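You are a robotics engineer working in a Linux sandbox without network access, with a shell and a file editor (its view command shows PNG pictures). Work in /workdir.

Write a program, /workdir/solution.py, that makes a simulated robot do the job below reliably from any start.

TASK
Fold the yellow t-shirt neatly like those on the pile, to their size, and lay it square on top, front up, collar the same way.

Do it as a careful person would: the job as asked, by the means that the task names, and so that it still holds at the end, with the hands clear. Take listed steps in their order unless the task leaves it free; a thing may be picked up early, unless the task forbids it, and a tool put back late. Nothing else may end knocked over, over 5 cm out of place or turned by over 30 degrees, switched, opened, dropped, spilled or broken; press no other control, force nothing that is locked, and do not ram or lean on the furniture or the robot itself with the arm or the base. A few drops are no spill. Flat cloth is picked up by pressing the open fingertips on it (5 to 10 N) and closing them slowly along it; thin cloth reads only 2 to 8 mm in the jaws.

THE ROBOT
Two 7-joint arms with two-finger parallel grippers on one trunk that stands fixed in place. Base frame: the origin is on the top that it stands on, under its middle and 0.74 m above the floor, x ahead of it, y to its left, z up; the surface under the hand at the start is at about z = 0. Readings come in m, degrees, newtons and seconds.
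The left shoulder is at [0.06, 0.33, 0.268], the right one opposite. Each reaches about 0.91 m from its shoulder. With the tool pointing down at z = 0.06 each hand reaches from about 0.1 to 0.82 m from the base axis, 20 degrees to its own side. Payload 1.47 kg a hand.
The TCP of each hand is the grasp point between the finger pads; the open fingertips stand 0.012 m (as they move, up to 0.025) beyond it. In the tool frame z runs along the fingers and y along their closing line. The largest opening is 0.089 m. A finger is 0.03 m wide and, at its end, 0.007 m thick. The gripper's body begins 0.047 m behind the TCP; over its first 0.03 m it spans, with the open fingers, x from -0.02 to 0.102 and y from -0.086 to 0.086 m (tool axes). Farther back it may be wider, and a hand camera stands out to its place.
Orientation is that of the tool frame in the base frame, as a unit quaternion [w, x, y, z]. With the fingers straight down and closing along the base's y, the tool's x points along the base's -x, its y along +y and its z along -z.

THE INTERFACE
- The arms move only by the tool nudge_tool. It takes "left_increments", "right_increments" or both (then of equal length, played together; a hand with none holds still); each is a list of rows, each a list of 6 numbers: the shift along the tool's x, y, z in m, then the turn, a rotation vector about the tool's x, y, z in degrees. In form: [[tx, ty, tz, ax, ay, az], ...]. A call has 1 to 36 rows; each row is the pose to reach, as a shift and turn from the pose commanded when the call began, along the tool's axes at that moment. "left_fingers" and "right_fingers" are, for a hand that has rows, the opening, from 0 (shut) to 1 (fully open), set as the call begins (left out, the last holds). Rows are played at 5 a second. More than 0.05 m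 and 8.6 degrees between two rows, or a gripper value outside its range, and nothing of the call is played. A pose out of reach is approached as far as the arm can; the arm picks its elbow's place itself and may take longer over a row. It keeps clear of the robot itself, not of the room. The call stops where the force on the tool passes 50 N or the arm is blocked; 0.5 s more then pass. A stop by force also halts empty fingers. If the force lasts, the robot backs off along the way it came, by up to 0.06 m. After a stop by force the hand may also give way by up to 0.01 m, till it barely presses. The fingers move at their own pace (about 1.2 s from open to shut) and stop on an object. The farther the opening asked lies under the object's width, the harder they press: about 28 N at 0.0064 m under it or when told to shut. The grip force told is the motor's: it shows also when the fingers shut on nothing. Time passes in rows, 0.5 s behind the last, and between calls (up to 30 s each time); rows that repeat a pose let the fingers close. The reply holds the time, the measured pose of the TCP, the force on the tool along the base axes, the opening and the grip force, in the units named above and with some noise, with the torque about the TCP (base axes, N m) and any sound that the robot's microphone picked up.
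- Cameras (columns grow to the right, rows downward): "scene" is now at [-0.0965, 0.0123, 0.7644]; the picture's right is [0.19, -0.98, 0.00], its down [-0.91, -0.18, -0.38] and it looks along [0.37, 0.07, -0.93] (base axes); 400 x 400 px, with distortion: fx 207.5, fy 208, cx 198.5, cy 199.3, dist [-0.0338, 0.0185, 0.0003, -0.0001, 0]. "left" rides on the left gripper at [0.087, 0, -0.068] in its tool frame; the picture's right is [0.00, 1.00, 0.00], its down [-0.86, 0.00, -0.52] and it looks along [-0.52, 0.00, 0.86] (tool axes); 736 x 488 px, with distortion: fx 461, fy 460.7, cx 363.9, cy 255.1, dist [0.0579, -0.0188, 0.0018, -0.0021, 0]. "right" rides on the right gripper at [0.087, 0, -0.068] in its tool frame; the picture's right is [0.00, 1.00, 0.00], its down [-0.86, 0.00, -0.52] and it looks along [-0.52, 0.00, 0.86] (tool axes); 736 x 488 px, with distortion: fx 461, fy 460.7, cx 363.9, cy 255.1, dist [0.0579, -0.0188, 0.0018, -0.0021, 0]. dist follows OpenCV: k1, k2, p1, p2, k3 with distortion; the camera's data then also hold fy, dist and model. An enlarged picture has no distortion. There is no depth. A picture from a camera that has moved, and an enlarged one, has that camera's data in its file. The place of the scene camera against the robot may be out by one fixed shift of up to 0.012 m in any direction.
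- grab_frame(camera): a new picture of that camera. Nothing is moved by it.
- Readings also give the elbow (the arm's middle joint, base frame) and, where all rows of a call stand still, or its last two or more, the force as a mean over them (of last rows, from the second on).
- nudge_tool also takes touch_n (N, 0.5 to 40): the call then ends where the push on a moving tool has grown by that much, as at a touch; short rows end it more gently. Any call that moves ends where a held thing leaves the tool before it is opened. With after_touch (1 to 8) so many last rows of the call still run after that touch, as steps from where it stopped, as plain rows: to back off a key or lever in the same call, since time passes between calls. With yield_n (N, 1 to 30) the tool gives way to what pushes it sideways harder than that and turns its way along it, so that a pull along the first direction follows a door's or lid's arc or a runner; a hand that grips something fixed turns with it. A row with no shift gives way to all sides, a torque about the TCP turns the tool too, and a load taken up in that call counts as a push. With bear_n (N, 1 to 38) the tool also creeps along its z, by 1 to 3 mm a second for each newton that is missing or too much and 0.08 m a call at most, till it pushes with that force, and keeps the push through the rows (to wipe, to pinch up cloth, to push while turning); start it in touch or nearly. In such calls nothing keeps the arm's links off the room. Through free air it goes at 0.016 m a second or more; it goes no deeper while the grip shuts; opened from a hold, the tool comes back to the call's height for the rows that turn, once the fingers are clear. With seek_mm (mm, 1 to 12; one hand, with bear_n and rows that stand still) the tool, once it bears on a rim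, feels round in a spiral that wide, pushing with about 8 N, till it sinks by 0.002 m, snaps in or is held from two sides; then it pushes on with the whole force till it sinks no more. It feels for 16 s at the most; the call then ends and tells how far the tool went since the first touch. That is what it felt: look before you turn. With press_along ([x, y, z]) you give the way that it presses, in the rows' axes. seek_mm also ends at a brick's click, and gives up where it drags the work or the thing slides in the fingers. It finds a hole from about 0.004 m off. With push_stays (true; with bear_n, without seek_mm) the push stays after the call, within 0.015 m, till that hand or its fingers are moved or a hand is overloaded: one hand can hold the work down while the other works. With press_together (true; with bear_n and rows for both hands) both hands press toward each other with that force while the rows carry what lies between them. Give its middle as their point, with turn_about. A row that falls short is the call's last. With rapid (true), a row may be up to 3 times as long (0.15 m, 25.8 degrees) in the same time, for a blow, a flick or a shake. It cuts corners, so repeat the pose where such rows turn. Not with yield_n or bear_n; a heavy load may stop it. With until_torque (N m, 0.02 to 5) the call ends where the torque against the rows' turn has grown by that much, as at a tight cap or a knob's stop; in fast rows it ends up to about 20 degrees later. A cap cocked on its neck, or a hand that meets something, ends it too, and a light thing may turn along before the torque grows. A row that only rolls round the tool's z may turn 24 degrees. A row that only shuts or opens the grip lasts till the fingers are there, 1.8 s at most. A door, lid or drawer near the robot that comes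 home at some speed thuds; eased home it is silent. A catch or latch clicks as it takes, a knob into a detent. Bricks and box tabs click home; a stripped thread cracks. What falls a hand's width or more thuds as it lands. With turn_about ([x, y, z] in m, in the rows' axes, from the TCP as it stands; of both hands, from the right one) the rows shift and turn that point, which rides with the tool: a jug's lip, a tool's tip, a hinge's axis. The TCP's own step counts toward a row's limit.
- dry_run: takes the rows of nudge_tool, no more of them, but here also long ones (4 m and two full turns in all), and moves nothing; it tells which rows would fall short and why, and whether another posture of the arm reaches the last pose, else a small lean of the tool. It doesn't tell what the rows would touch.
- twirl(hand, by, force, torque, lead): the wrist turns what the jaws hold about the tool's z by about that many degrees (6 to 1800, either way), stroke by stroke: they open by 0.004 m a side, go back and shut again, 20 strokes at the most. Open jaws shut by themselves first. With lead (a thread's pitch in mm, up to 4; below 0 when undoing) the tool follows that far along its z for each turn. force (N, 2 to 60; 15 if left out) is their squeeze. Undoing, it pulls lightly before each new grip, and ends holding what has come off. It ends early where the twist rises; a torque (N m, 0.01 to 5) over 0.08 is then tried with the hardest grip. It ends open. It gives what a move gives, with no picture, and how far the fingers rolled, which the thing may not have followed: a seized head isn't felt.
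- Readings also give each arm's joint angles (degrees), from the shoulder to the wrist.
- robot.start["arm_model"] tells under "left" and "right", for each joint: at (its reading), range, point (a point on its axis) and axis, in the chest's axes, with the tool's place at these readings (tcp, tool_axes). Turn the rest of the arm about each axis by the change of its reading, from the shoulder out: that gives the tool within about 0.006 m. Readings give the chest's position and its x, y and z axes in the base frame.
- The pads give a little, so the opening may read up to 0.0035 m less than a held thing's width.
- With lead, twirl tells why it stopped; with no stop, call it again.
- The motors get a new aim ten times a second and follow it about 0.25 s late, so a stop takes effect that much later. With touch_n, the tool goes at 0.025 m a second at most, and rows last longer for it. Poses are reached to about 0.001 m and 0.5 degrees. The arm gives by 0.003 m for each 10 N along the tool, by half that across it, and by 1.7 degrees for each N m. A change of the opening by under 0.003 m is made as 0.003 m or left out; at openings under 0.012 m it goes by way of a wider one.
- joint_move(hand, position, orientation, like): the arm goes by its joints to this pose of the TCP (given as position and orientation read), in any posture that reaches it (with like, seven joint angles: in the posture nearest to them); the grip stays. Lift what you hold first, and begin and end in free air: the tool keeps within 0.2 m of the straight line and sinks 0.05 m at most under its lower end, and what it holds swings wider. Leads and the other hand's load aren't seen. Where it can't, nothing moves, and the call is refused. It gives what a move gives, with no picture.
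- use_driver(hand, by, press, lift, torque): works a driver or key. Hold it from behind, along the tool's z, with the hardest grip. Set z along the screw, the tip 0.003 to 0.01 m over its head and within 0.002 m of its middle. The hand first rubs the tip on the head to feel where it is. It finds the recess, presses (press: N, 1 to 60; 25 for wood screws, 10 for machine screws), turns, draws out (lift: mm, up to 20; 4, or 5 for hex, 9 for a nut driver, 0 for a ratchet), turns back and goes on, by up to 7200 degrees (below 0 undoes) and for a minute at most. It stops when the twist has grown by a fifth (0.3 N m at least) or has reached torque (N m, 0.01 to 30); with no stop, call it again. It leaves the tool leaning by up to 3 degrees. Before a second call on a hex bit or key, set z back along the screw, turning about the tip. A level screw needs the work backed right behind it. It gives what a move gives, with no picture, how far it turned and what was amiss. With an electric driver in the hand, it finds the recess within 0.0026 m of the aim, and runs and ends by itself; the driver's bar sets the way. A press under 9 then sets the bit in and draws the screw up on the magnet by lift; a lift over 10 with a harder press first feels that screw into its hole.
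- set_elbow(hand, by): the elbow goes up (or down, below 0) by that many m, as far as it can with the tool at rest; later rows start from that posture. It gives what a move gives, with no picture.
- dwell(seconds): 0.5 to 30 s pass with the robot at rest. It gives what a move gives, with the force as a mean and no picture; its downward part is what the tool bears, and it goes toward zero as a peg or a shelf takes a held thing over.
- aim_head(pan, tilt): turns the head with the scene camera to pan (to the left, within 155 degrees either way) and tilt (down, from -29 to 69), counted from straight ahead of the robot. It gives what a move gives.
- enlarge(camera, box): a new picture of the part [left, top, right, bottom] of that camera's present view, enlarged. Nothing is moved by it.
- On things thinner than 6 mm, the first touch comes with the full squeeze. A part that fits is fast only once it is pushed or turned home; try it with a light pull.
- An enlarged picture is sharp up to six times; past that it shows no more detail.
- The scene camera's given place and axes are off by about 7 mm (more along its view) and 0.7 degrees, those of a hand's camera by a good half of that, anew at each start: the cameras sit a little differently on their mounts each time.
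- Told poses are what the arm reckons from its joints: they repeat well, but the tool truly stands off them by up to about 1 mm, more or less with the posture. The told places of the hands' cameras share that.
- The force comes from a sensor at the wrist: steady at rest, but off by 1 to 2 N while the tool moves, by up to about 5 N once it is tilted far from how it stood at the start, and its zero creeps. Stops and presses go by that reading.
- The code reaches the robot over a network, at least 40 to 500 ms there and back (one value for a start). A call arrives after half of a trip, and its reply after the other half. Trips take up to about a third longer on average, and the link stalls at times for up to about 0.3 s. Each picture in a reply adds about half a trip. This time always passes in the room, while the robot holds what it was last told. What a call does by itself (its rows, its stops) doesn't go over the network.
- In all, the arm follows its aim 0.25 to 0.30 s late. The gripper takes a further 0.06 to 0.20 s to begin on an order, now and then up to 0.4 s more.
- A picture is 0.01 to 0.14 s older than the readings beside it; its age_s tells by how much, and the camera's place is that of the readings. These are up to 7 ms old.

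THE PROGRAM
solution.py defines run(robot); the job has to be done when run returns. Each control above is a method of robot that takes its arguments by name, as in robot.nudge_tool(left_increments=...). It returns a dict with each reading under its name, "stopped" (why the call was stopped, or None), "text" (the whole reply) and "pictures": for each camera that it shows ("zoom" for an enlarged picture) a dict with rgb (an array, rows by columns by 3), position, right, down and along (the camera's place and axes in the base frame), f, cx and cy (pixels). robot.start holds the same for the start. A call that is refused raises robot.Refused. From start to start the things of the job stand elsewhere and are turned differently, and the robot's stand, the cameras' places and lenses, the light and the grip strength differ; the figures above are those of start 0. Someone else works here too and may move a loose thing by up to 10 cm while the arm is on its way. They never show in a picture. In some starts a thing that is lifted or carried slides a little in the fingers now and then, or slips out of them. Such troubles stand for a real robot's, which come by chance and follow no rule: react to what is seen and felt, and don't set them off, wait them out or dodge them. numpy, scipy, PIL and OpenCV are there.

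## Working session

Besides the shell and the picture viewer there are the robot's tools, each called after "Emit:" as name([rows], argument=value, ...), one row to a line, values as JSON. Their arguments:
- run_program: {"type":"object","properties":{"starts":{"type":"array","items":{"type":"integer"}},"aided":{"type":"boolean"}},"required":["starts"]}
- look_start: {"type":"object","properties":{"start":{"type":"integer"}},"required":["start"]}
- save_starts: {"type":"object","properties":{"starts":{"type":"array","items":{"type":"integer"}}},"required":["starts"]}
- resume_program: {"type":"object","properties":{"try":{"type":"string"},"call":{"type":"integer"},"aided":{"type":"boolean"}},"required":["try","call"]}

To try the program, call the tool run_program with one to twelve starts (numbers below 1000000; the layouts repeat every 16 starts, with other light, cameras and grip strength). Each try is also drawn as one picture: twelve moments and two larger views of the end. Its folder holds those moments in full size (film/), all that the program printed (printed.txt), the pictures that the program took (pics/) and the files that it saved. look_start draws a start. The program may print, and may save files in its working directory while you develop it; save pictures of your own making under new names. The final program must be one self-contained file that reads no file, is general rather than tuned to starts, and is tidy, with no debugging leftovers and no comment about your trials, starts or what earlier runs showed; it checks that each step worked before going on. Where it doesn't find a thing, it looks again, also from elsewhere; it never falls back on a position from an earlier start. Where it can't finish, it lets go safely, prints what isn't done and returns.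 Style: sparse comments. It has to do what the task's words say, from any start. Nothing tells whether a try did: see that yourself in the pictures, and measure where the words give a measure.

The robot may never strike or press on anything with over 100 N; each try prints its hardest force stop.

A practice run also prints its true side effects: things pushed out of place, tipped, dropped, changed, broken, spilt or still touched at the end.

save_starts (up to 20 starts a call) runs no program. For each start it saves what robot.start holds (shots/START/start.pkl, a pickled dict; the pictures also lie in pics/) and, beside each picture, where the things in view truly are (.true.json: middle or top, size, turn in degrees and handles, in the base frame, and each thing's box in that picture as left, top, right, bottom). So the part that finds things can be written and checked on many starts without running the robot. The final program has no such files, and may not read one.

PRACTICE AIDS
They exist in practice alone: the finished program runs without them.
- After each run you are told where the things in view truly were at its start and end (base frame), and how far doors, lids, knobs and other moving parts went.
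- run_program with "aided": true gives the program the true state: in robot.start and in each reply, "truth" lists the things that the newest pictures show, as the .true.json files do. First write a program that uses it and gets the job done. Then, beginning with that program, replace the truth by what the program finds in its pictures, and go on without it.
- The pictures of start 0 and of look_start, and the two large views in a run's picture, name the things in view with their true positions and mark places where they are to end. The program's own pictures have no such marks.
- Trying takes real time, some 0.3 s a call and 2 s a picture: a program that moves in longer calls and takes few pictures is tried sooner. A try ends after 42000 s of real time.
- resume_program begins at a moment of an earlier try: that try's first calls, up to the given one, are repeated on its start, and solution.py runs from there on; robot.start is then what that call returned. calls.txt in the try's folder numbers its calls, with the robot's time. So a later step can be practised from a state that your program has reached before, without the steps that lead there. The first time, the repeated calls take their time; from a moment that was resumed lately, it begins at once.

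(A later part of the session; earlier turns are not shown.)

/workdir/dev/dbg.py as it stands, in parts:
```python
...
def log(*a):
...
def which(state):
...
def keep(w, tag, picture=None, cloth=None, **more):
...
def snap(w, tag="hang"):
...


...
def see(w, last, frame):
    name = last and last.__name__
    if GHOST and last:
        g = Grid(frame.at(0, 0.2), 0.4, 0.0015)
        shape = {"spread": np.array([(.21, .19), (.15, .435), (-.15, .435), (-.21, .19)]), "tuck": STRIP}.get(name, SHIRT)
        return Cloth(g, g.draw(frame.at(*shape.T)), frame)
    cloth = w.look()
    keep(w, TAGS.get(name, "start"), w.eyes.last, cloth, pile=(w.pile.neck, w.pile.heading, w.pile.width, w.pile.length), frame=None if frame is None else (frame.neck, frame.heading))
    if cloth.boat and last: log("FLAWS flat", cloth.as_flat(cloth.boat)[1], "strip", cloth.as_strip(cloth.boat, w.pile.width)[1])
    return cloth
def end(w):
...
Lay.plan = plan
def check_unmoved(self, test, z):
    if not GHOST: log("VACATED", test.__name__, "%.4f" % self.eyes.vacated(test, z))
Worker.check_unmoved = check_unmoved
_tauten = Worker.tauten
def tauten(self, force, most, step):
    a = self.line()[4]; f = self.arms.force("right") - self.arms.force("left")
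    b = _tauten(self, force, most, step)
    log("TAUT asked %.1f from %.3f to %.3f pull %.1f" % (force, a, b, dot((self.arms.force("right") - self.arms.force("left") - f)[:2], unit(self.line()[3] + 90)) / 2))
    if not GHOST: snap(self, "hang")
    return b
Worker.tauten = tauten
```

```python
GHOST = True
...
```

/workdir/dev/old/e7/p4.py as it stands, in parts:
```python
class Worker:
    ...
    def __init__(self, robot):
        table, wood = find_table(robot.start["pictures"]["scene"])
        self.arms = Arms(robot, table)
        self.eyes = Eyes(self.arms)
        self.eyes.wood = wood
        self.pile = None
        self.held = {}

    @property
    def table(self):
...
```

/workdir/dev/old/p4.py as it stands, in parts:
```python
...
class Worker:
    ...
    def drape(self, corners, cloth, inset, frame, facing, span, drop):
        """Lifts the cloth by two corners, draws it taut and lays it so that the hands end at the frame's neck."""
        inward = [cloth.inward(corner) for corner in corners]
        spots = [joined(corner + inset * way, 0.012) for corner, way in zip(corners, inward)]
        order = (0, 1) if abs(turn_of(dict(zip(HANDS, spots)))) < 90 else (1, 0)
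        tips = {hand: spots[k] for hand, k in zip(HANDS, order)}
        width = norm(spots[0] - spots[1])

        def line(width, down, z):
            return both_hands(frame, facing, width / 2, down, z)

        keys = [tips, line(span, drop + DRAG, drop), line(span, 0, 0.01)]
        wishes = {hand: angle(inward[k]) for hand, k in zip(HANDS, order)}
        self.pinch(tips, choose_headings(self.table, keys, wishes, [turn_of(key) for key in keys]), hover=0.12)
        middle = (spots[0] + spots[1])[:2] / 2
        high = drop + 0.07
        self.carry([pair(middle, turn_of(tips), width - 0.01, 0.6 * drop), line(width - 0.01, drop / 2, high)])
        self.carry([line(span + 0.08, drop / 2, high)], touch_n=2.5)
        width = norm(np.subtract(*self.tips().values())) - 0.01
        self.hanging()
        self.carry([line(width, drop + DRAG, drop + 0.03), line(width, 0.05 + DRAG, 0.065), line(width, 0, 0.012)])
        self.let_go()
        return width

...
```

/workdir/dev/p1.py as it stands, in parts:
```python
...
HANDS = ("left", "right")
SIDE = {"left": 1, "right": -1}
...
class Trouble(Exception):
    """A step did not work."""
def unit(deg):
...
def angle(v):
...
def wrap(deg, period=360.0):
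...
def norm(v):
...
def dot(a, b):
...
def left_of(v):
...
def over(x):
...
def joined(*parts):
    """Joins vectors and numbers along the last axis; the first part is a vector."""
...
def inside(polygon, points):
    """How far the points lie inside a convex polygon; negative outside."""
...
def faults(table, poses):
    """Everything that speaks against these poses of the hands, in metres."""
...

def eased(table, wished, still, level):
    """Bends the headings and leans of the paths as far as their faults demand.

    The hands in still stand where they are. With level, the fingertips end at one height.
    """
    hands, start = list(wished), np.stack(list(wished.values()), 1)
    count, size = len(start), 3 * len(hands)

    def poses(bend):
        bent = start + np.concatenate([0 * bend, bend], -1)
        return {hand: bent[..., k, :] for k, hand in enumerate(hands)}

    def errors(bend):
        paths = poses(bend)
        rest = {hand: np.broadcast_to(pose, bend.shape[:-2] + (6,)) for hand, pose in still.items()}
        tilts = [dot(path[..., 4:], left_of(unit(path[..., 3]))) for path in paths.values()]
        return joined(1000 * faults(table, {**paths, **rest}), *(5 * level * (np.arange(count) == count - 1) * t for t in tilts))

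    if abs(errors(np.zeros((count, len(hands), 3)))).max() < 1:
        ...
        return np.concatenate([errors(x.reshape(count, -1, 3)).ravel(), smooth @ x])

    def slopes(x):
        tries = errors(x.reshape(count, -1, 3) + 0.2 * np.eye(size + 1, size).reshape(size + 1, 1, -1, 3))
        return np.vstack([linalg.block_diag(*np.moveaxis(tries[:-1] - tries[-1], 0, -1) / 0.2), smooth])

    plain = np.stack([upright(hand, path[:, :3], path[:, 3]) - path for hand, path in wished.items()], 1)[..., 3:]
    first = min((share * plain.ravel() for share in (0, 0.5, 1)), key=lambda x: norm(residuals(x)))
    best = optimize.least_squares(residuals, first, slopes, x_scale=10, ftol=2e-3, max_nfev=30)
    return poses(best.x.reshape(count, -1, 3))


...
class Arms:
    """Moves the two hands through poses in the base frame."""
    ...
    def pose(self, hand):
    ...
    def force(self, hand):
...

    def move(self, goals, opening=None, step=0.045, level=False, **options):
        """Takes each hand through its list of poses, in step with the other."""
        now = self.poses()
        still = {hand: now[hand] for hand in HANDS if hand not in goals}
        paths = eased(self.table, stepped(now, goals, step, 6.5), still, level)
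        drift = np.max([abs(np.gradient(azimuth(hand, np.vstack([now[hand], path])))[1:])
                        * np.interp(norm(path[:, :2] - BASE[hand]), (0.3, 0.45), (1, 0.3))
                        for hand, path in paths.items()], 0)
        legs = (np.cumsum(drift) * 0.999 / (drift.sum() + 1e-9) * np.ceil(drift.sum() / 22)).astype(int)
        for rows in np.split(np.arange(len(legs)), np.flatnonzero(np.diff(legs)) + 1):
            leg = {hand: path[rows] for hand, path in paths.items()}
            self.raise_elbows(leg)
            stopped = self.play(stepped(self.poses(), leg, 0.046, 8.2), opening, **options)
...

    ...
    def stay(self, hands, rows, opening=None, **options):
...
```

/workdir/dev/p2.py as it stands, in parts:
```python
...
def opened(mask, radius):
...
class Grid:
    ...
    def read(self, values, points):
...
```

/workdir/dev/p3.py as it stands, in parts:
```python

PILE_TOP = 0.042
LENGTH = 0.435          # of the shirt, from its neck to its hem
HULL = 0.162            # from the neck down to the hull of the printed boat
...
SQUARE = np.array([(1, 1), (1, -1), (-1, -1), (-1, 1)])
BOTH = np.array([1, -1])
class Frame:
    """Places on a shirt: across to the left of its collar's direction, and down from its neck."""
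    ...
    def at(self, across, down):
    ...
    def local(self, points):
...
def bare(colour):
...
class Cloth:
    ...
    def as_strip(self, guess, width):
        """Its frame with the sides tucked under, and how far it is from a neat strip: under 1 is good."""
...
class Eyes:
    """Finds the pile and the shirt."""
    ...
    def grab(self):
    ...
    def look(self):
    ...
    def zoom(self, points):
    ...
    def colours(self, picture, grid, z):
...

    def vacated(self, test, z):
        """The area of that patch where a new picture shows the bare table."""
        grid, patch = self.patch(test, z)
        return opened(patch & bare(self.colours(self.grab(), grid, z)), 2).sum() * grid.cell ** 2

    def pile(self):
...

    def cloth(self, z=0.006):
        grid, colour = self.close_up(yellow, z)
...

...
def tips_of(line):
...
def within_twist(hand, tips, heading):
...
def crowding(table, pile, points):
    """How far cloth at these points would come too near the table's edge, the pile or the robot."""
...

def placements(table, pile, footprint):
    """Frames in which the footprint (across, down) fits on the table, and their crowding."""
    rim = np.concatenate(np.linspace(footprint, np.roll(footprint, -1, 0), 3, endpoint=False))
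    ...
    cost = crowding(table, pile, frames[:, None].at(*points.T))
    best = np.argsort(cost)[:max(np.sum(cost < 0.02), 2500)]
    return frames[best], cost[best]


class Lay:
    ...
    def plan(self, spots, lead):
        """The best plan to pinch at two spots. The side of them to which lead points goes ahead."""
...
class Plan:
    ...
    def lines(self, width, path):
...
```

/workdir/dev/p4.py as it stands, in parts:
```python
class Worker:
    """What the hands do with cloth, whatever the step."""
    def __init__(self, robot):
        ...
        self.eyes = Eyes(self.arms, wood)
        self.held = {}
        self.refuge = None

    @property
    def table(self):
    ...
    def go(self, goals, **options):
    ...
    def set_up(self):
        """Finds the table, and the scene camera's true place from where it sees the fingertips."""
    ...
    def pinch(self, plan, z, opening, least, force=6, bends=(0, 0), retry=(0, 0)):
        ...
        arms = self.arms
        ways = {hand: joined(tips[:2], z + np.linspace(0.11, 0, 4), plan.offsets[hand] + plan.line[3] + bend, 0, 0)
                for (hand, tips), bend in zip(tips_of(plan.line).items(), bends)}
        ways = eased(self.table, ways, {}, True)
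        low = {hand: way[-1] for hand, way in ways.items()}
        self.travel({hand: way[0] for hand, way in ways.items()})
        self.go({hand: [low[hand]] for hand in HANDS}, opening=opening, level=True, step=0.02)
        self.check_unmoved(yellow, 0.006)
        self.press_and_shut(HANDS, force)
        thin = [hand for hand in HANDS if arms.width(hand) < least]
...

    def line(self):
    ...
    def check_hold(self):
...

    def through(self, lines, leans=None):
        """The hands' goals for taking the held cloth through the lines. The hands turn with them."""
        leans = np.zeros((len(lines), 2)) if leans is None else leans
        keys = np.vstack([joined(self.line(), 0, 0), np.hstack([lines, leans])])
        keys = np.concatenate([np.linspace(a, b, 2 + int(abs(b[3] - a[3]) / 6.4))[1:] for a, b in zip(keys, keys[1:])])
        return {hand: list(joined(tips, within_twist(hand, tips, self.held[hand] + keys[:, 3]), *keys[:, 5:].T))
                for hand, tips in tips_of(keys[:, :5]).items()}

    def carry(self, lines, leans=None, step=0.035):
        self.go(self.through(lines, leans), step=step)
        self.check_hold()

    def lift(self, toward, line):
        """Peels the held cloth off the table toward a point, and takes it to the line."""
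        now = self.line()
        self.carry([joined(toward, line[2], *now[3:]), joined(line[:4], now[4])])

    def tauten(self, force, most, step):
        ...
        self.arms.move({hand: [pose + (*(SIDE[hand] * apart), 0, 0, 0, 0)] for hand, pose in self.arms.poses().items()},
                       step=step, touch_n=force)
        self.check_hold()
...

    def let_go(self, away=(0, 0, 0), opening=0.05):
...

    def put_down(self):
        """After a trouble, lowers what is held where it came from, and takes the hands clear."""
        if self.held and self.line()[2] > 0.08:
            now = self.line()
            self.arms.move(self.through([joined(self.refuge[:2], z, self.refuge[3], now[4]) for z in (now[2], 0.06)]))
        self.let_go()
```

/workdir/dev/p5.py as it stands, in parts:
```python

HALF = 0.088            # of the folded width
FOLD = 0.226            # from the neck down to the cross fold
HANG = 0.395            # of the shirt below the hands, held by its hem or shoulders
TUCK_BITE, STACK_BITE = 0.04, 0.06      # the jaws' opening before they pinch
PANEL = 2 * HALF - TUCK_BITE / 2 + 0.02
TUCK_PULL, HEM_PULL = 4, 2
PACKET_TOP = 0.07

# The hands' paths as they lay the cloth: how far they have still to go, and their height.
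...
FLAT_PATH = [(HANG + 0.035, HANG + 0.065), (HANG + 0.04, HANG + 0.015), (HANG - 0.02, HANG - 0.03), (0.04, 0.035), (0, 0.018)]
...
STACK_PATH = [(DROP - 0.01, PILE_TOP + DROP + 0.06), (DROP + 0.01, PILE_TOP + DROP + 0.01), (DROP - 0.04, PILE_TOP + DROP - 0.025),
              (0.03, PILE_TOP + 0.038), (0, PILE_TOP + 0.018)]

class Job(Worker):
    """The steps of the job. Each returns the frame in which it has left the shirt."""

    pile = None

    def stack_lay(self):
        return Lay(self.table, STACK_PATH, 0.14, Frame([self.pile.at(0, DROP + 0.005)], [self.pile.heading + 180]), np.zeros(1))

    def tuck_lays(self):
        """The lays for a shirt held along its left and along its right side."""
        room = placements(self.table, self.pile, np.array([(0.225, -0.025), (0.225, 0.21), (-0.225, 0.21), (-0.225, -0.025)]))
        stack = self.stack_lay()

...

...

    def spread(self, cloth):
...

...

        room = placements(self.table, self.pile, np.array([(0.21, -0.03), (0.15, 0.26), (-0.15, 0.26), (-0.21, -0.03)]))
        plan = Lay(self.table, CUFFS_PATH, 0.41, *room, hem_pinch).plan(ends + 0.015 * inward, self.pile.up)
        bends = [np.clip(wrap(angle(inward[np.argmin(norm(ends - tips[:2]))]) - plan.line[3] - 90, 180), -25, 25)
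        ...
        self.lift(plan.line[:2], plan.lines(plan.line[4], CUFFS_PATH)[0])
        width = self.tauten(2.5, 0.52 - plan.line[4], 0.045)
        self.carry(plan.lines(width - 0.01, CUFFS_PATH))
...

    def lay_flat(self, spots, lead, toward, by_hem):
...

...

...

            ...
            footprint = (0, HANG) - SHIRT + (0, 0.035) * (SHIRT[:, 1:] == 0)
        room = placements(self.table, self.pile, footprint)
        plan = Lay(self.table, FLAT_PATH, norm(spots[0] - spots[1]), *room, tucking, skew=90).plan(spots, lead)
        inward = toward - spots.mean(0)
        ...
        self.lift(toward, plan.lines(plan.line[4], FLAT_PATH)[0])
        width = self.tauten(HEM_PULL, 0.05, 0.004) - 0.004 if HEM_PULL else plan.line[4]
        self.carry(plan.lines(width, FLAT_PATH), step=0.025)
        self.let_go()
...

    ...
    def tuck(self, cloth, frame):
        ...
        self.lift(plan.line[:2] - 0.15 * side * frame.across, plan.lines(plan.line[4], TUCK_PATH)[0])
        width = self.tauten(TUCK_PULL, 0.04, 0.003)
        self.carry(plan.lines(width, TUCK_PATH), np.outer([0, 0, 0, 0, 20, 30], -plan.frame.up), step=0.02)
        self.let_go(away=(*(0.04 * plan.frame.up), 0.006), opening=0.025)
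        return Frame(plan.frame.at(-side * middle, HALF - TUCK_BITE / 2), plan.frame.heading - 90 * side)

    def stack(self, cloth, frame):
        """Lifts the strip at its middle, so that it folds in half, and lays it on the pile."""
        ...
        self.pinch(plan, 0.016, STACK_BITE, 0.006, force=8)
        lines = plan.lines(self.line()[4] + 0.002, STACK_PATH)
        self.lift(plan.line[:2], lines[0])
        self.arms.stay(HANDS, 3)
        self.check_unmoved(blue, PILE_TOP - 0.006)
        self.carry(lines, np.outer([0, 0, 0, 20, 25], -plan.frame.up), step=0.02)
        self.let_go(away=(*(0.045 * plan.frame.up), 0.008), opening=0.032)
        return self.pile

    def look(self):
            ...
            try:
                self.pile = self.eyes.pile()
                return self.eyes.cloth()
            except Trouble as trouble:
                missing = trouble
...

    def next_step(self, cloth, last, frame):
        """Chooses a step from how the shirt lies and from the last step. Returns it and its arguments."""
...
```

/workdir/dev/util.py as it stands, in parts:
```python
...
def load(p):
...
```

```bash
cd /workdir; cat > dev/hng.py <<'E'
"""hng.py run starts: leans during the last carry, in the hands' line frame (out = fingers point away from the other hand)"""
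import sys,pickle,numpy as np
exec(''.join(open('/workdir/dev/'+f).read() for f in ('p1.py','p2.py','p3.py')))
np.set_printoptions(precision=3,suppress=True,linewidth=250)
class R: start=None
def poses(s):
    a=Arms(R,None); a.state=s; return np.array(list(a.poses().values()))
for n in sys.argv[2:]:
    D=pickle.load(open(f'/workdir/runs/{sys.argv[1]}_start{n}/data.pkl','rb'))
    C=D['calls']; E=[l for l in D['looks'] if l['tag']=='end'][-1]
    k=max(i for i,c in enumerate(C) if c[1].get('left_fingers')==0 or c[1].get('right_fingers')==0)
    r=min(i for i,c in enumerate(C) if i>k and c[1].get('left_fingers'))
    B=E['truth']['blue']; P=Frame(B['centre'][:2],B['yaw']+90)
    o=np.argsort(-P.local(poses(C[r][2])[:,:2])[0]); s=''
    for c in C[k:r]:
        if c[0]!='nudge_tool': continue
        q=poses(c[2])[o]; a=(q[0,:2]-q[1,:2]); d=norm(a); a/=d; up=-left_of(a); yaw=wrap(q[:,3]-angle(a),180)
        s+=' | z%.2f out %d %d back %d %d yaw %d %d'%(q[0,2],q[0,4:]@a,-q[1,4:]@a,*(q[:,4:]@up),*yaw)
    print(n,'hem',np.sort(P.local(np.array(E['truth']['yellow']['own_corners'])[:2,:2])[0])[::-1],'t %.0f'%(C[r][2]['time_s']-C[k][2]['time_s']),s)
E
python3 dev/hng.py 014 0 1 3 6 7 8 9 10 11 12 13 15; echo; python3 dev/hng.py 013 1 2 3 4 5 14
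```

```text
0 hem [ 0.064 -0.067] t 17  | z0.00 out 0 0 back 0 0 yaw 0 0 | z0.29 out 0 1 back 0 -4 yaw 0 0 | z0.29 out 0 1 back 0 -4 yaw 0 0 | z0.12 out 0 13 back 5 -15 yaw -5 2 | z0.06 out -1 20 back 10 -13 yaw -17 10
1 hem [ 0.044 -0.034] t 24  | z0.00 out 0 0 back 0 0 yaw 1 0 | z0.29 out 0 0 back 0 0 yaw 12 0 | z0.30 out 0 -1 back 0 10 yaw 22 0 | z0.30 out 0 -6 back 0 22 yaw 22 0 | z0.30 out -1 -12 back 0 24 yaw 21 0 | z0.30 out -1 -12 back 0 24 yaw 22 0 | z0.22 out -4 -12 back 8 21 yaw 20 0 | z0.06 out 0 -1 back 25 26 yaw 5 1
3 hem [ 0.07  -0.135] t 18  | z0.01 out 0 0 back 0 0 yaw 0 0 | z0.29 out 0 1 back 0 2 yaw 0 0 | z0.30 out -2 13 back -2 17 yaw 0 0 | z0.30 out -2 13 back -2 17 yaw 0 0 | z0.21 out -1 10 back -2 15 yaw 0 0 | z0.06 out 0 0 back 9 9 yaw 0 0
6 hem [ 0.066 -0.074] t 14  | z0.00 out -2 -3 back 0 0 yaw 1 0 | z0.29 out -15 0 back 0 0 yaw 0 0 | z0.29 out -15 0 back 0 0 yaw 0 0 | z0.06 out -10 0 back 0 3 yaw 1 1
7 hem [ 0.06 -0.05] t 15  | z0.01 out -5 -7 back 0 0 yaw 0 0 | z0.29 out -6 -8 back -2 3 yaw 1 0 | z0.29 out -6 -8 back -2 3 yaw 1 0 | z0.06 out -9 -11 back 0 29 yaw 1 1
8 hem [ 0.063 -0.083] t 22  | z0.01 out -7 13 back 0 -3 yaw 0 -11 | z0.30 out 6 0 back 1 -3 yaw 10 -10 | z0.30 out 4 0 back 0 0 yaw 19 -11 | z0.30 out 0 0 back 0 0 yaw 31 -11 | z0.30 out 0 -1 back 0 7 yaw 32 -11 | z0.30 out 0 -1 back 0 7 yaw 32 -11 | z0.06 out 0 0 back 8 8 yaw 9 -11
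9 hem [ 0.082 -0.103] t 29  | z0.00 out -1 5 back 0 0 yaw 4 -1 | z0.29 out 13 -5 back 4 -2 yaw 10 -1 | z0.30 out 14 -6 back 2 0 yaw 18 -1 | z0.30 out 7 -1 back 0 0 yaw 26 -1 | z0.30 out 0 18 back 0 25 yaw 22 -1 | z0.30 out 0 18 back 0 25 yaw 22 -1 | z0.22 out 0 16 back 0 23 yaw 19 -1 | z0.06 out 0 0 back 2 2 yaw 4 -1
10 hem [ 0.062 -0.095] t 23  | z0.01 out 0 0 back 0 0 yaw 0 0 | z0.30 out 0 0 back 0 0 yaw 0 0 | z0.30 out 0 14 back 0 19 yaw 0 0 | z0.30 out 0 19 back 0 30 yaw 0 0 | z0.30 out 0 19 back 0 30 yaw 0 0 | z0.23 out 0 20 back 0 33 yaw 0 0 | z0.06 out 0 1 back 13 16 yaw 0 0
11 hem [ 0.065 -0.044] t 26  | z0.01 out 0 0 back 0 0 yaw 0 1 | z0.29 out 0 0 back 0 0 yaw 3 0 | z0.30 out 0 1 back 0 8 yaw 8 1 | z0.30 out 0 1 back 0 20 yaw 6 1 | z0.30 out 0 -4 back 0 26 yaw 4 1 | z0.30 out 0 -7 back 0 26 yaw 2 1 | z0.30 out 0 -7 back 0 27 yaw 2 1 | z0.06 out 0 0 back 11 12 yaw 1 1
12 hem [ 0.066 -0.101] t 30  | z0.00 out -4 7 back 0 -5 yaw 6 -31 | z0.30 out 16 -4 back 7 -12 yaw 13 -31 | z0.30 out 14 -12 back 0 0 yaw 21 -31 | z0.30 out 0 0 back 0 0 yaw 25 -30 | z0.30 out 0 5 back 0 15 yaw 15 -31 | z0.30 out 0 6 back 0 26 yaw 9 -31 | z0.30 out 0 0 back 0 35 yaw 6 -30 | z0.30 out 0 1 back 0 35 yaw 6 -31 | z0.06 out 0 0 back 21 23 yaw 7 -31
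13 hem [ 0.083 -0.057] t 23  | z0.01 out 0 0 back 0 0 yaw 0 0 | z0.29 out 0 0 back 0 0 yaw 0 0 | z0.30 out 0 0 back 0 0 yaw 0 0 | z0.30 out 0 0 back 0 0 yaw 0 0 | z0.12 out 0 6 back 2 -10 yaw -2 -1 | z0.06 out -2 13 back 5 -12 yaw -9 0
15 hem [ 0.093 -0.057] t 19  | z0.00 out 0 0 back 0 0 yaw 0 0 | z0.29 out 0 0 back 0 0 yaw 0 0 | z0.30 out 0 0 back 0 0 yaw 0 0 | z0.30 out 0 0 back 0 0 yaw 0 0 | z0.15 out 0 2 back 4 3 yaw -6 0 | z0.06 out -2 13 back 9 6 yaw -23 0

1 hem [ 0.022 -0.05 ] t 20  | z0.00 out 0 0 back 0 0 yaw 0 0 | z0.28 out 0 -1 back 0 3 yaw 14 0 | z0.28 out -3 -4 back 4 18 yaw 22 0 | z0.28 out -5 -6 back 9 26 yaw 23 0 | z0.28 out -9 -8 back 17 32 yaw 23 0 | z0.28 out -10 -8 back 17 32 yaw 23 0 | z0.06 out 0 -1 back 40 41 yaw 4 0
2 hem [ 0.033 -0.058] t 20  | z0.01 out -1 0 back 0 0 yaw 4 0 | z0.28 out 0 0 back 0 3 yaw 18 0 | z0.28 out 0 -2 back 0 14 yaw 22 1 | z0.28 out -2 -10 back 3 22 yaw 24 0 | z0.28 out -3 -13 back 8 25 yaw 24 0 | z0.28 out -4 -12 back 8 25 yaw 24 0 | z0.06 out -1 -1 back 36 40 yaw 6 2
3 hem [ 0.015 -0.072] t 17  | z0.00 out 0 0 back 0 0 yaw 0 0 | z0.28 out -1 1 back 0 3 yaw 0 0 | z0.28 out -3 13 back -3 19 yaw 0 0 | z0.28 out -3 13 back -3 19 yaw 0 0 | z0.22 out -2 7 back -3 14 yaw 0 0 | z0.06 out -1 0 back 3 5 yaw 0 0
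4 hem [ 0.023 -0.033] t 25  | z0.00 out 0 0 back 0 0 yaw 0 1 | z0.28 out 0 0 back 0 0 yaw 4 0 | z0.28 out 0 2 back 0 15 yaw 5 0 | z0.28 out 0 0 back 0 25 yaw 4 0 | z0.28 out -2 -5 back 0 32 yaw 2 1 | z0.28 out -2 -5 back 0 32 yaw 2 0 | z0.06 out 0 0 back 0 0 yaw 0 1
5 hem [ 0.053 -0.097] t 20  | z0.00 out 0 0 back 0 0 yaw 4 0 | z0.28 out 0 0 back 0 3 yaw 5 1 | z0.28 out -1 8 back 0 17 yaw 4 0 | z0.28 out -1 10 back 0 25 yaw 4 0 | z0.28 out -1 10 back 0 31 yaw 3 0 | z0.28 out -1 10 back 0 31 yaw 4 0 | z0.06 out -15 0 back -10 19 yaw 5 1
14 hem [ 0.029 -0.078] t 22  | z0.00 out -1 0 back 0 0 yaw 3 0 | z0.28 out 2 -2 back 2 0 yaw 3 0 | z0.28 out 0 0 back 3 0 yaw 3 1 | z0.28 out -10 10 back 3 0 yaw 2 -20 | z0.28 out -10 10 back 3 0 yaw 3 -20 | z0.19 out -6 6 back 2 5 yaw 3 -6 | z0.06 out 0 0 back 21 21 yaw 3 0
```

```bash
cd /workdir/dev; mkdir -p old/e8; cp p?.py dbg.py e8.py old/e8/; cat mockall.sh; cat mock.py | head -120
```

```text
cd /workdir/dev; (python3 mock.py $1 0 1 2 3 4 5 6 7 > /tmp/a.txt 2>&1 &  python3 mock.py $1 8 9 10 11 12 13 14 15 > /tmp/b.txt 2>&1; wait); cat /tmp/a.txt /tmp/b.txt | cut -c1-230
import sys,pickle,os
os.chdir('/workdir/dev'); FLOOR=0.0
src=''.join(open(f).read() for f in ('p1.py','p2.py','p3.py','p4.py','p5.py','dbg.py',sys.argv[1],'ghost.py'))
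L=pickle.load(open('layouts.pkl','rb')); os.chdir('/tmp'); exec(compile(src,'sol','exec'))
class Robot:
    class Refused(Exception): pass
    def __init__(s,n):
        s.start=pickle.load(open(f'/workdir/shots/{n}/start.pkl','rb')); s.start.setdefault('stopped',None); s.s=dict(s.start)
        s.start['truth']=[L[n]['Y']]; s.tw={h:SIDE[h]*s.s[h+'_joint angles'][6] for h in HANDS}
    def aim_head(s,**k): return s.s
    def joint_move(s,hand,position,orientation,like):
        s.s=dict(s.s); s.s[hand+'_position']=position; s.s[hand+'_orientation']=orientation; s.s[hand+'_joint angles']=like; s.s['time_s']+=3.5
        return s.s
    def nudge_tool(s,**k):
        s.s=dict(s.s); a=Arms(s,None); a.state=s.s
        for h in HANDS:
            rows=k.get(h+'_increments')
            if not rows: continue
            assert len(rows)<=36
            p,R=a.frame(h); lp,lR=p,R; head=a.pose(h)[3]
            for r in rows:
                q,Q=p+R.apply(r[:3]),R*Rotation.from_rotvec(r[3:],degrees=True)
                assert norm(q-lp)<=0.05 and np.degrees((lR.inv()*Q).magnitude())<=8.6,(norm(q-lp),np.degrees((lR.inv()*Q).magnitude()))
                lp,lR=q,Q; head+=wrap(angle(Q.apply([1,0,0]))-head)
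            x,y,z,w=Q.as_quat(); s.s[h+'_position']=q; s.s[h+'_orientation']=[w,x,y,z]; s.s[h+'_joint angles']=[0]*6+[SIDE[h]*(head-azimuth(h,q))]; n=len(rows)
        s.s['time_s']+=0.2*n+0.7
        return s.s
Arms.swivel=lambda s,h:0.0
for n in map(int,sys.argv[2:]):
    l=L[n]; _LOG=open(f'/tmp/mock{n}.txt','w'); t0=time.time()
    def set_up(w):
        w.arms.table=l['table']; w.park(); w.eyes.scene={'position':np.array([-.083,0,.77])}; w.eyes.last=None
    def look(w):
        w.pile=Pile(l['pile']+0.1145*unit(l['p']),l['p'],0.189,0.229); c=np.array(l['Y']['centre'][:2]); a,b=(np.array(p[:2]) for p in l['Y']['own_corners'][2:])
        e=unit(angle(b-a)+10); g=Grid(c,0.2,0.0015); return Cloth(g,g.draw(np.array([c+.12*e,c+.09*left_of(e),c-.125*e,c-.09*left_of(e)])),None)
    Worker.set_up=set_up; Job.look=look; Eyes.carved=lambda s,c,h:c
    DATA['frames']=[]; r=Robot(n); run(r); pickle.dump(DATA['frames'],open(f'/tmp/frames{n}.pkl','wb')); _LOG.close(); txt=open(f'/tmp/mock{n}.txt').read()
    print(n,'sim %.0f cpu %.0f'%(r.s['time_s'],time.time()-t0)); lines=txt.splitlines()
    for i,x in enumerate(lines):
        if 'PLAN' in x or 'STEP' in x: print('  ',x,end='' if 'STEP' in x else '\n')
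        if 'FAULTS' in x: print('  ',x,lines[i+1][:50])
    if 'Traceback' in txt: print(txt[txt.index('Traceback'):])
```

```bash
cd /workdir/dev; python3 - <<'E'
import re
def sub(f,a,b,n=1):
    s=open(f).read(); assert s.count(a)>=1,(f,a); open(f,'w').write(s.replace(a,b) if n==0 else s.replace(a,b,n))
# p1
sub('p1.py','''def eased(table, wished, still, level):
    """Bends the headings and leans of the paths as far as their faults demand.

    The hands in still stand where they are. With level, the fingertips end at one height.
    """''','''def eased(table, wished, still, level=False, stiff=False):
    """Bends the headings and leans of the paths as far as their faults demand.

    The hands in still stand where they are. With level, the fingertips end at one height.
    With stiff, the hands give way mainly by leaning along their closing lines.
    """''')
sub('p1.py','''        return joined(1000 * faults(table, {**paths, **rest}), *(5 * level * (np.arange(count) == count - 1) * t for t in tilts))
''','''        uneven = 5 * level * (np.arange(count) == count - 1)[:, None] * np.stack(tilts, -1)
        twists = bend[..., 0], dot(bend[..., 1:], unit(start[..., 3]))
        return np.concatenate([1000 * faults(table, {**paths, **rest}), uneven, *(0.6 * stiff * t for t in twists)], -1)
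''')
sub('p1.py','ftol=2e-3, max_nfev=30','ftol=2e-4, max_nfev=50')
sub('p1.py','def move(self, goals, opening=None, step=0.045, level=False, **options):','def move(self, goals, opening=None, step=0.045, level=False, stiff=False, **options):')
sub('p1.py','still, level)\n        drift','still, level, stiff)\n        drift')
# p3
sub('p3.py','''def placements(table, pile, footprint):
    """Frames in which the footprint (across, down) fits on the table, and their crowding."""''','''def placements(table, pile, footprint, hands):
    """Frames in which the footprint (across, down) fits on the table and the hands end clear of the pile, and their costs."""''')
sub('p3.py','''    best = np.argsort(cost)[:max''','''    cost += 4 * over(0.035 + inside(pile.corners, frames[:, None].at(*hands))).max(-1)
    best = np.argsort(cost)[:max''')
sub('p3.py','def cloth(self, z=0.006):','def cloth(self, z=CLOTH_TOP):')
sub('p3.py','PILE_TOP = 0.042\n','CLOTH_TOP, PILE_TOP, PACKET_TOP = 0.008, 0.042, 0.06\n')
sub('p3.py','''    def vacated(self, test, z):
        """The area of that patch where a new picture shows the bare table."""
        grid, patch = self.patch(test, z)
        return opened(patch & bare(self.colours(self.grab(), grid, z)), 2).sum() * grid.cell ** 2
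''','''    def moved(self, test, z):
        """Whether a new picture shows the bare table where that patch was."""
        grid, patch = self.patch(test, z)
        return opened(patch & bare(self.colours(self.grab(), grid, z)), 2).sum() * grid.cell ** 2 > 0.0012
''')
# p4
sub('p4.py','''        self.held = {}
        self.refuge = None
''','''        self.pile = None
        self.held = {}
        self.refuge = None
''')
sub('p4.py','''    def check_unmoved(self, test, z):
        if self.eyes.vacated(test, z) > 0.002:
            raise Trouble(f"the {test.__name__} shirt has moved")

''','')
sub('p4.py','''        ways = {hand: joined(tips[:2], z + np.linspace(0.11, 0, 4), plan.offsets[hand] + plan.line[3] + bend, 0, 0)
                for (hand, tips), bend in zip(tips_of(plan.line).items(), bends)}
        ways = eased(self.table, ways, {}, True)
''','''        ways = {}
        for (hand, tips), bend in zip(tips_of(plan.line).items(), bends):
            floor = PACKET_TOP if inside(self.pile.corners, tips[:2]) > -0.02 else 0
            ways[hand] = joined(tips[:2], floor + z + np.linspace(0.11, 0, 4), plan.offsets[hand] + plan.line[3] + bend, 0, 0)
        ways = eased(self.table, ways, {}, level=True)
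''')
sub('p4.py','''        self.check_unmoved(yellow, 0.006)
''','''        if self.eyes.moved(yellow, CLOTH_TOP):
            raise Trouble("the shirt has moved")
''')
sub('p4.py','''    def through(self, lines, leans=None):
        """The hands' goals for taking the held cloth through the lines. The hands turn with them."""
        leans = np.zeros((len(lines), 2)) if leans is None else leans
        keys = np.vstack([joined(self.line(), 0, 0), np.hstack([lines, leans])])
        keys = np.concatenate([np.linspace(a, b, 2 + int(abs(b[3] - a[3]) / 6.4))[1:] for a, b in zip(keys, keys[1:])])
        return {hand: list(joined(tips, within_twist(hand, tips, self.held[hand] + keys[:, 3]), *keys[:, 5:].T))
                for hand, tips in tips_of(keys[:, :5]).items()}

    def carry(self, lines, leans=None, step=0.035):
        self.go(self.through(lines, leans), step=step)
        self.check_hold()

    def lift(self, toward, line):
        """Peels the held cloth off the table toward a point, and takes it to the line."""
        now = self.line()
        self.carry([joined(toward, line[2], *now[3:]), joined(line[:4], now[4])])
''','''    def through(self, lines, toe=0):
        """The hands' goals for taking the held cloth through the lines, with the fingers turned inward by toe."""
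        keys = np.vstack([self.line(), *lines])
        keys = np.concatenate([np.linspace(a, b, 2 + int(abs(b[3] - a[3]) / 6.4))[1:] for a, b in zip(keys, keys[1:])])
        return {hand: list(joined(tips, within_twist(hand, tips, self.held[hand] + keys[:, 3]),
                                  *toe * unit(keys[:, 3] - 90 * SIDE[hand]).T))
                for hand, tips in tips_of(keys).items()}

    def carry(self, lines, toe=0, step=0.035):
        self.go(self.through(lines, toe), step=step, stiff=toe > 0)
        self.check_hold()

    def lift(self, toward, line, toe=0):
        """Peels the held cloth off the table toward a point, and takes it to the line."""
        now = self.line()
        self.carry([joined(toward, line[2], *now[3:]), joined(line[:4], now[4])], toe)
''')
sub('p4.py','''    def tauten(self, force, most, step):
        """Draws the hands apart till the cloth pulls with that force. Returns their distance."""''','''    def tauten(self, most, step):
        """Draws the hands apart till the cloth pulls on them. Returns their distance."""''')
sub('p4.py','touch_n=force)','touch_n=2.5)')
sub('p4.py','''    def put_down(self):
        """After a trouble, lowers what is held where it came from, and takes the hands clear."""
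        if self.held and self.line()[2] > 0.08:
            now = self.line()
            self.arms.move(self.through([joined(self.refuge[:2], z, self.refuge[3], now[4]) for z in (now[2], 0.06)]))
        self.let_go()
''','''    def put_down(self):
        """Lowers what is held where it came from, and takes the hands clear. Returns whether the cloth was in the air."""
        now = self.line()
        aloft = bool(self.held) and now[2] > 0.08
        if aloft:
            self.arms.move(self.through([joined(self.refuge[:2], z, self.refuge[3], now[4]) for z in (now[2], self.refuge[2] + 0.06)]))
        self.let_go()
        return aloft
''')
# p5
sub('p5.py','''HALF = 0.088            # of the folded width
FOLD = 0.226 ''','''FOLD = 0.23  ''')
sub('p5.py','''PANEL = 2 * HALF - TUCK_BITE / 2 + 0.02
TUCK_PULL, HEM_PULL = 4, 2
PACKET_TOP = 0.07
''','''HALF = 0.078            # from the middle line to the pinch for the first side fold
PANEL = 0.157           # from that pinch to the other side fold
TOE = 7                 # fingers that point inward keep the tucked sides shut while the strip hangs
AWAY = (0.025, 0.02, 0.032)
''')
sub('p5.py','(0, PILE_TOP + 0.018)]','(0, PILE_TOP + 0.021)]')
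sub('p5.py','''    pile = None

''','')
sub('p5.py','''        room = placements(self.table, self.pile, np.array([(0.225, -0.025), (0.225, 0.21), (-0.225, 0.21), (-0.225, -0.025)]))
''','''        footprint = np.array([(0.225, -0.025), (0.225, 0.2), (-0.225, 0.2), (-0.225, -0.025)])
        room = placements(self.table, self.pile, footprint, (0.19 * BOTH, -0.06))
''')
sub('p5.py','''        room = placements(self.table, self.pile, np.array([(0.21, -0.03), (0.15, 0.26), (-0.15, 0.26), (-0.21, -0.03)]))
''','''        footprint = np.array([(0.21, -0.03), (0.15, 0.26), (-0.15, 0.26), (-0.21, -0.03)])
        room = placements(self.table, self.pile, footprint, (0.21 * BOTH, -0.02))
''')
sub('p5.py','self.tauten(2.5, 0.52 - plan.line[4], 0.045)','self.tauten(0.52 - plan.line[4], 0.045)')
sub('p5.py','room = placements(self.table, self.pile, footprint)\n','room = placements(self.table, self.pile, footprint, (0.14 * BOTH, 0))\n')
sub('p5.py','''        width = self.tauten(HEM_PULL, 0.05, 0.004) - 0.004 if HEM_PULL else plan.line[4]
        self.carry(plan.lines(width, FLAT_PATH), step=0.025)''','''        self.carry(plan.lines(plan.line[4], FLAT_PATH), step=0.025)''')
sub('p5.py','''        width = self.tauten(TUCK_PULL, 0.04, 0.003)
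        self.carry(plan.lines(width, TUCK_PATH), np.outer([0, 0, 0, 0, 20, 30], -plan.frame.up), step=0.02)
''','''        self.carry(plan.lines(self.tauten(0.04, 0.003), TUCK_PATH), step=0.02)
''')
sub('p5.py','''        lines = plan.lines(self.line()[4] + 0.002, STACK_PATH)
        self.lift(plan.line[:2], lines[0])
        self.arms.stay(HANDS, 3)
        self.check_unmoved(blue, PILE_TOP - 0.006)
        self.carry(lines, np.outer([0, 0, 0, 20, 25], -plan.frame.up), step=0.02)
        self.let_go(away=(*(0.045 * plan.frame.up), 0.008), opening=0.032)
''','''        width = self.line()[4]
        self.lift(plan.line[:2], plan.lines(width, STACK_PATH)[0], TOE)
        self.arms.stay(HANDS, 3)
        if self.eyes.moved(blue, PILE_TOP):
            self.carry([joined(plan.line[:2], self.line()[2], plan.line[3], width)], TOE)
            self.eyes.look()
            self.pile = self.eyes.pile()
            plan.frame = self.stack_lay().frames[0]
        self.carry(plan.lines(width, STACK_PATH), TOE, step=0.02)
        self.let_go(away=(*(AWAY[0] * plan.frame.up), AWAY[1]), opening=AWAY[2])
''')
sub('p5.py','''                self.pile = self.eyes.pile()
                return self.eyes.cloth()
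''','''                cloth = self.eyes.cloth()
                if not self.pile or inside(self.pile.corners, cloth.outline).max() < 0.03:
                    self.pile = self.eyes.pile()
                return cloth
''')
# dbg
sub('dbg.py','''def check_unmoved(self, test, z):
    if not GHOST: log("VACATED", test.__name__, "%.4f" % self.eyes.vacated(test, z))
Worker.check_unmoved = check_unmoved
''','''_moved = Eyes.moved
def moved(self, test, z):
    if GHOST: return False
    m = _moved(self, test, z)
    if m: log("MOVED", test.__name__)
    if test is blue:
        P = np.array([self.arms.pose(h)[:3] for h in HANDS]); m0 = P.mean(0)
        DATA["looks"].append(dict(tag="hang stack", picture=self.zoom(np.vstack([joined(m0[:2] + 0.13 * SQUARE, 0.06), P + (0, 0, 0.03)])), truth=getattr(self.arms, "truth", None)))
    return m
Eyes.moved = moved
_cloth = Eyes.cloth
def cloth(self, *a):
    c = _cloth(self, *a); self.shirt = self.last
    return c
Eyes.cloth = cloth
''')
sub('dbg.py','w.eyes.last, cloth, pile','w.eyes.shirt, cloth, pile')
sub('dbg.py','def tauten(self, force, most, step):','def tauten(self, most, step):')
sub('dbg.py','_tauten(self, force, most, step)','_tauten(self, most, step)')
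sub('dbg.py','log("TAUT asked %.1f from %.3f to %.3f pull %.1f" % (force, a, b,','log("TAUT from %.3f to %.3f pull %.1f" % (a, b,')
sub('dbg.py','''    if not GHOST: snap(self, "hang")
''','')
sub('mock.py','w.eyes.last=None','w.eyes.last=w.eyes.shirt=None')
sub('mock.py',"    if 'Traceback' in txt","""    C=CALLS; k=max(i for i,c in enumerate(C) if c[1].get('left_fingers')==0); s=''
    for c in C[k:]:
        if c[0]!='nudge_tool': continue
        a=Arms(r,None); a.state=c[2]; q=np.array(list(a.poses().values())); a=(q[0,:2]-q[1,:2]); a/=norm(a); up=-left_of(a); yaw=wrap(q[:,3]-angle(a),180)
        s+='|z%.2f o %d %d b %d %d y %d %d'%(q[0,2],q[0,4:]@a,-q[1,4:]@a,*(q[:,4:]@up),*yaw)
        if c[1].get('left_fingers'): break
    print('   LEANS',s)
    if 'Traceback' in txt""")
sub('mockall.sh','cut -c1-230','cut -c1-330')
E
cat ghost.py
cat > e9.py <<'E'


#       width, toe, tuck bite, release
RA, RB = (0.025, 0.02, 0.032), (0, 0, 0.05)
VAR = {0: (.18, 7, .04, RB), 1: (.18, 4, .032, RB), 3: (.18, 7, .04, RA), 5: (.172, 7, .032, RA), 6: (.18, 7, .032, RA), 8: (.172, 10, .04, RB),
       9: (.18, 10, .032, RA), 10: (.172, 4, .04, RA), 12: (.18, 7, .04, RB), 13: (.172, 10, .032, RA), 14: (.18, 4, .04, RA), 15: (.172, 7, .04, RB)}

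def run(robot):
    global HALF, PANEL, TUCK_PATH, TOE, TUCK_BITE, AWAY
    n = which(robot.start)
    W, TOE, TUCK_BITE, AWAY = VAR.get(n, (.18, 7, .04, RA))
    HALF, PANEL = W / 2 - 0.012, W - 0.023 + (0.04 - TUCK_BITE) / 2
    TUCK_PATH = [(PANEL - 0.18, PANEL + 0.19), (PANEL - 0.058, PANEL + 0.065), (PANEL + 0.03, PANEL - 0.005),
                 (PANEL - 0.03, PANEL - 0.025), (0.04, 0.04), (0, 0.014)]
    w = Job(robot)
    log("layout", n, VAR.get(n))
    try:
        w.set_up()
        last = frame = None
        for k in range(6):
            cloth = see(w, last, frame)
            step, *args = w.next_step(cloth, last, frame)
            if last == w.tuck and cloth.boat: step, args = w.stack, (cloth, cloth.as_strip(cloth.boat, 0.189)[0])
            if k >= 3 and step not in (w.tuck, w.stack): break
            log("STEP", step.__name__)
            last, frame = step, step(*args)
            DATA.setdefault('frames', []).append((step.__name__, frame.neck, frame.heading))
            if last == w.stack: end(w); break
        print("done")
    except Exception as e:
        log(traceback.format_exc()); print("failed", e)
        if not GHOST:
            w.put_down(); w.eyes.look(); keep(w, "failed", w.eyes.scene)
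    finally:
        pickle.dump(DATA, open("data.pkl", "wb"))
E
sed -i 's/DATA\[.frames.\]=\[\]; r=Robot(n)/CALLS.clear(); DATA["frames"]=[]; r=Robot(n)/' mock.py; time bash mockall.sh e9.py > /tmp/mock.txt; grep -v "^done" /tmp/mock.txt | grep -E "sim|LEANS|FAULTS|Error|line"
```

```text
GHOST = True
_move, _stay = Arms.move, Arms.stay
def gmove(self, goals, opening=None, step=0.045, level=False, **options):
    if options.pop("touch_n", None):
        a, b = goals["left"][-1], goals["right"][-1]; d = (a - b)[:2] / norm((a - b)[:2]) * (0.05 if step > 0.01 else 0.015)
        a[:2] -= d; b[:2] += d
    for way in goals.values():
        for p in way: p[2] = max(p[2], FLOOR)
    return _move(self, goals, opening, 0.045, level, **options)
Arms.move = gmove
Arms.stay = lambda self, hands, rows, opening=None, **o: None
Arms.force = lambda self, hand: np.array([0, 0, 6])
Arms.width = lambda self, hand: 0.008
Worker.check_hold = lambda self: None
def go(self, goals, **options): self.arms.move(goals, **options)
Worker.go = go
snap = lambda *a: None
0 sim 121 cpu 33
  File "/workdir/dev/mock.py", line 42, in <module>
ValueError: max() iterable argument is empty
8 sim 122 cpu 30
  File "/workdir/dev/mock.py", line 42, in <module>
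ValueError: max() iterable argument is empty
real	0m34.963s
user	0m54.265s
sys	0m2.990s
```

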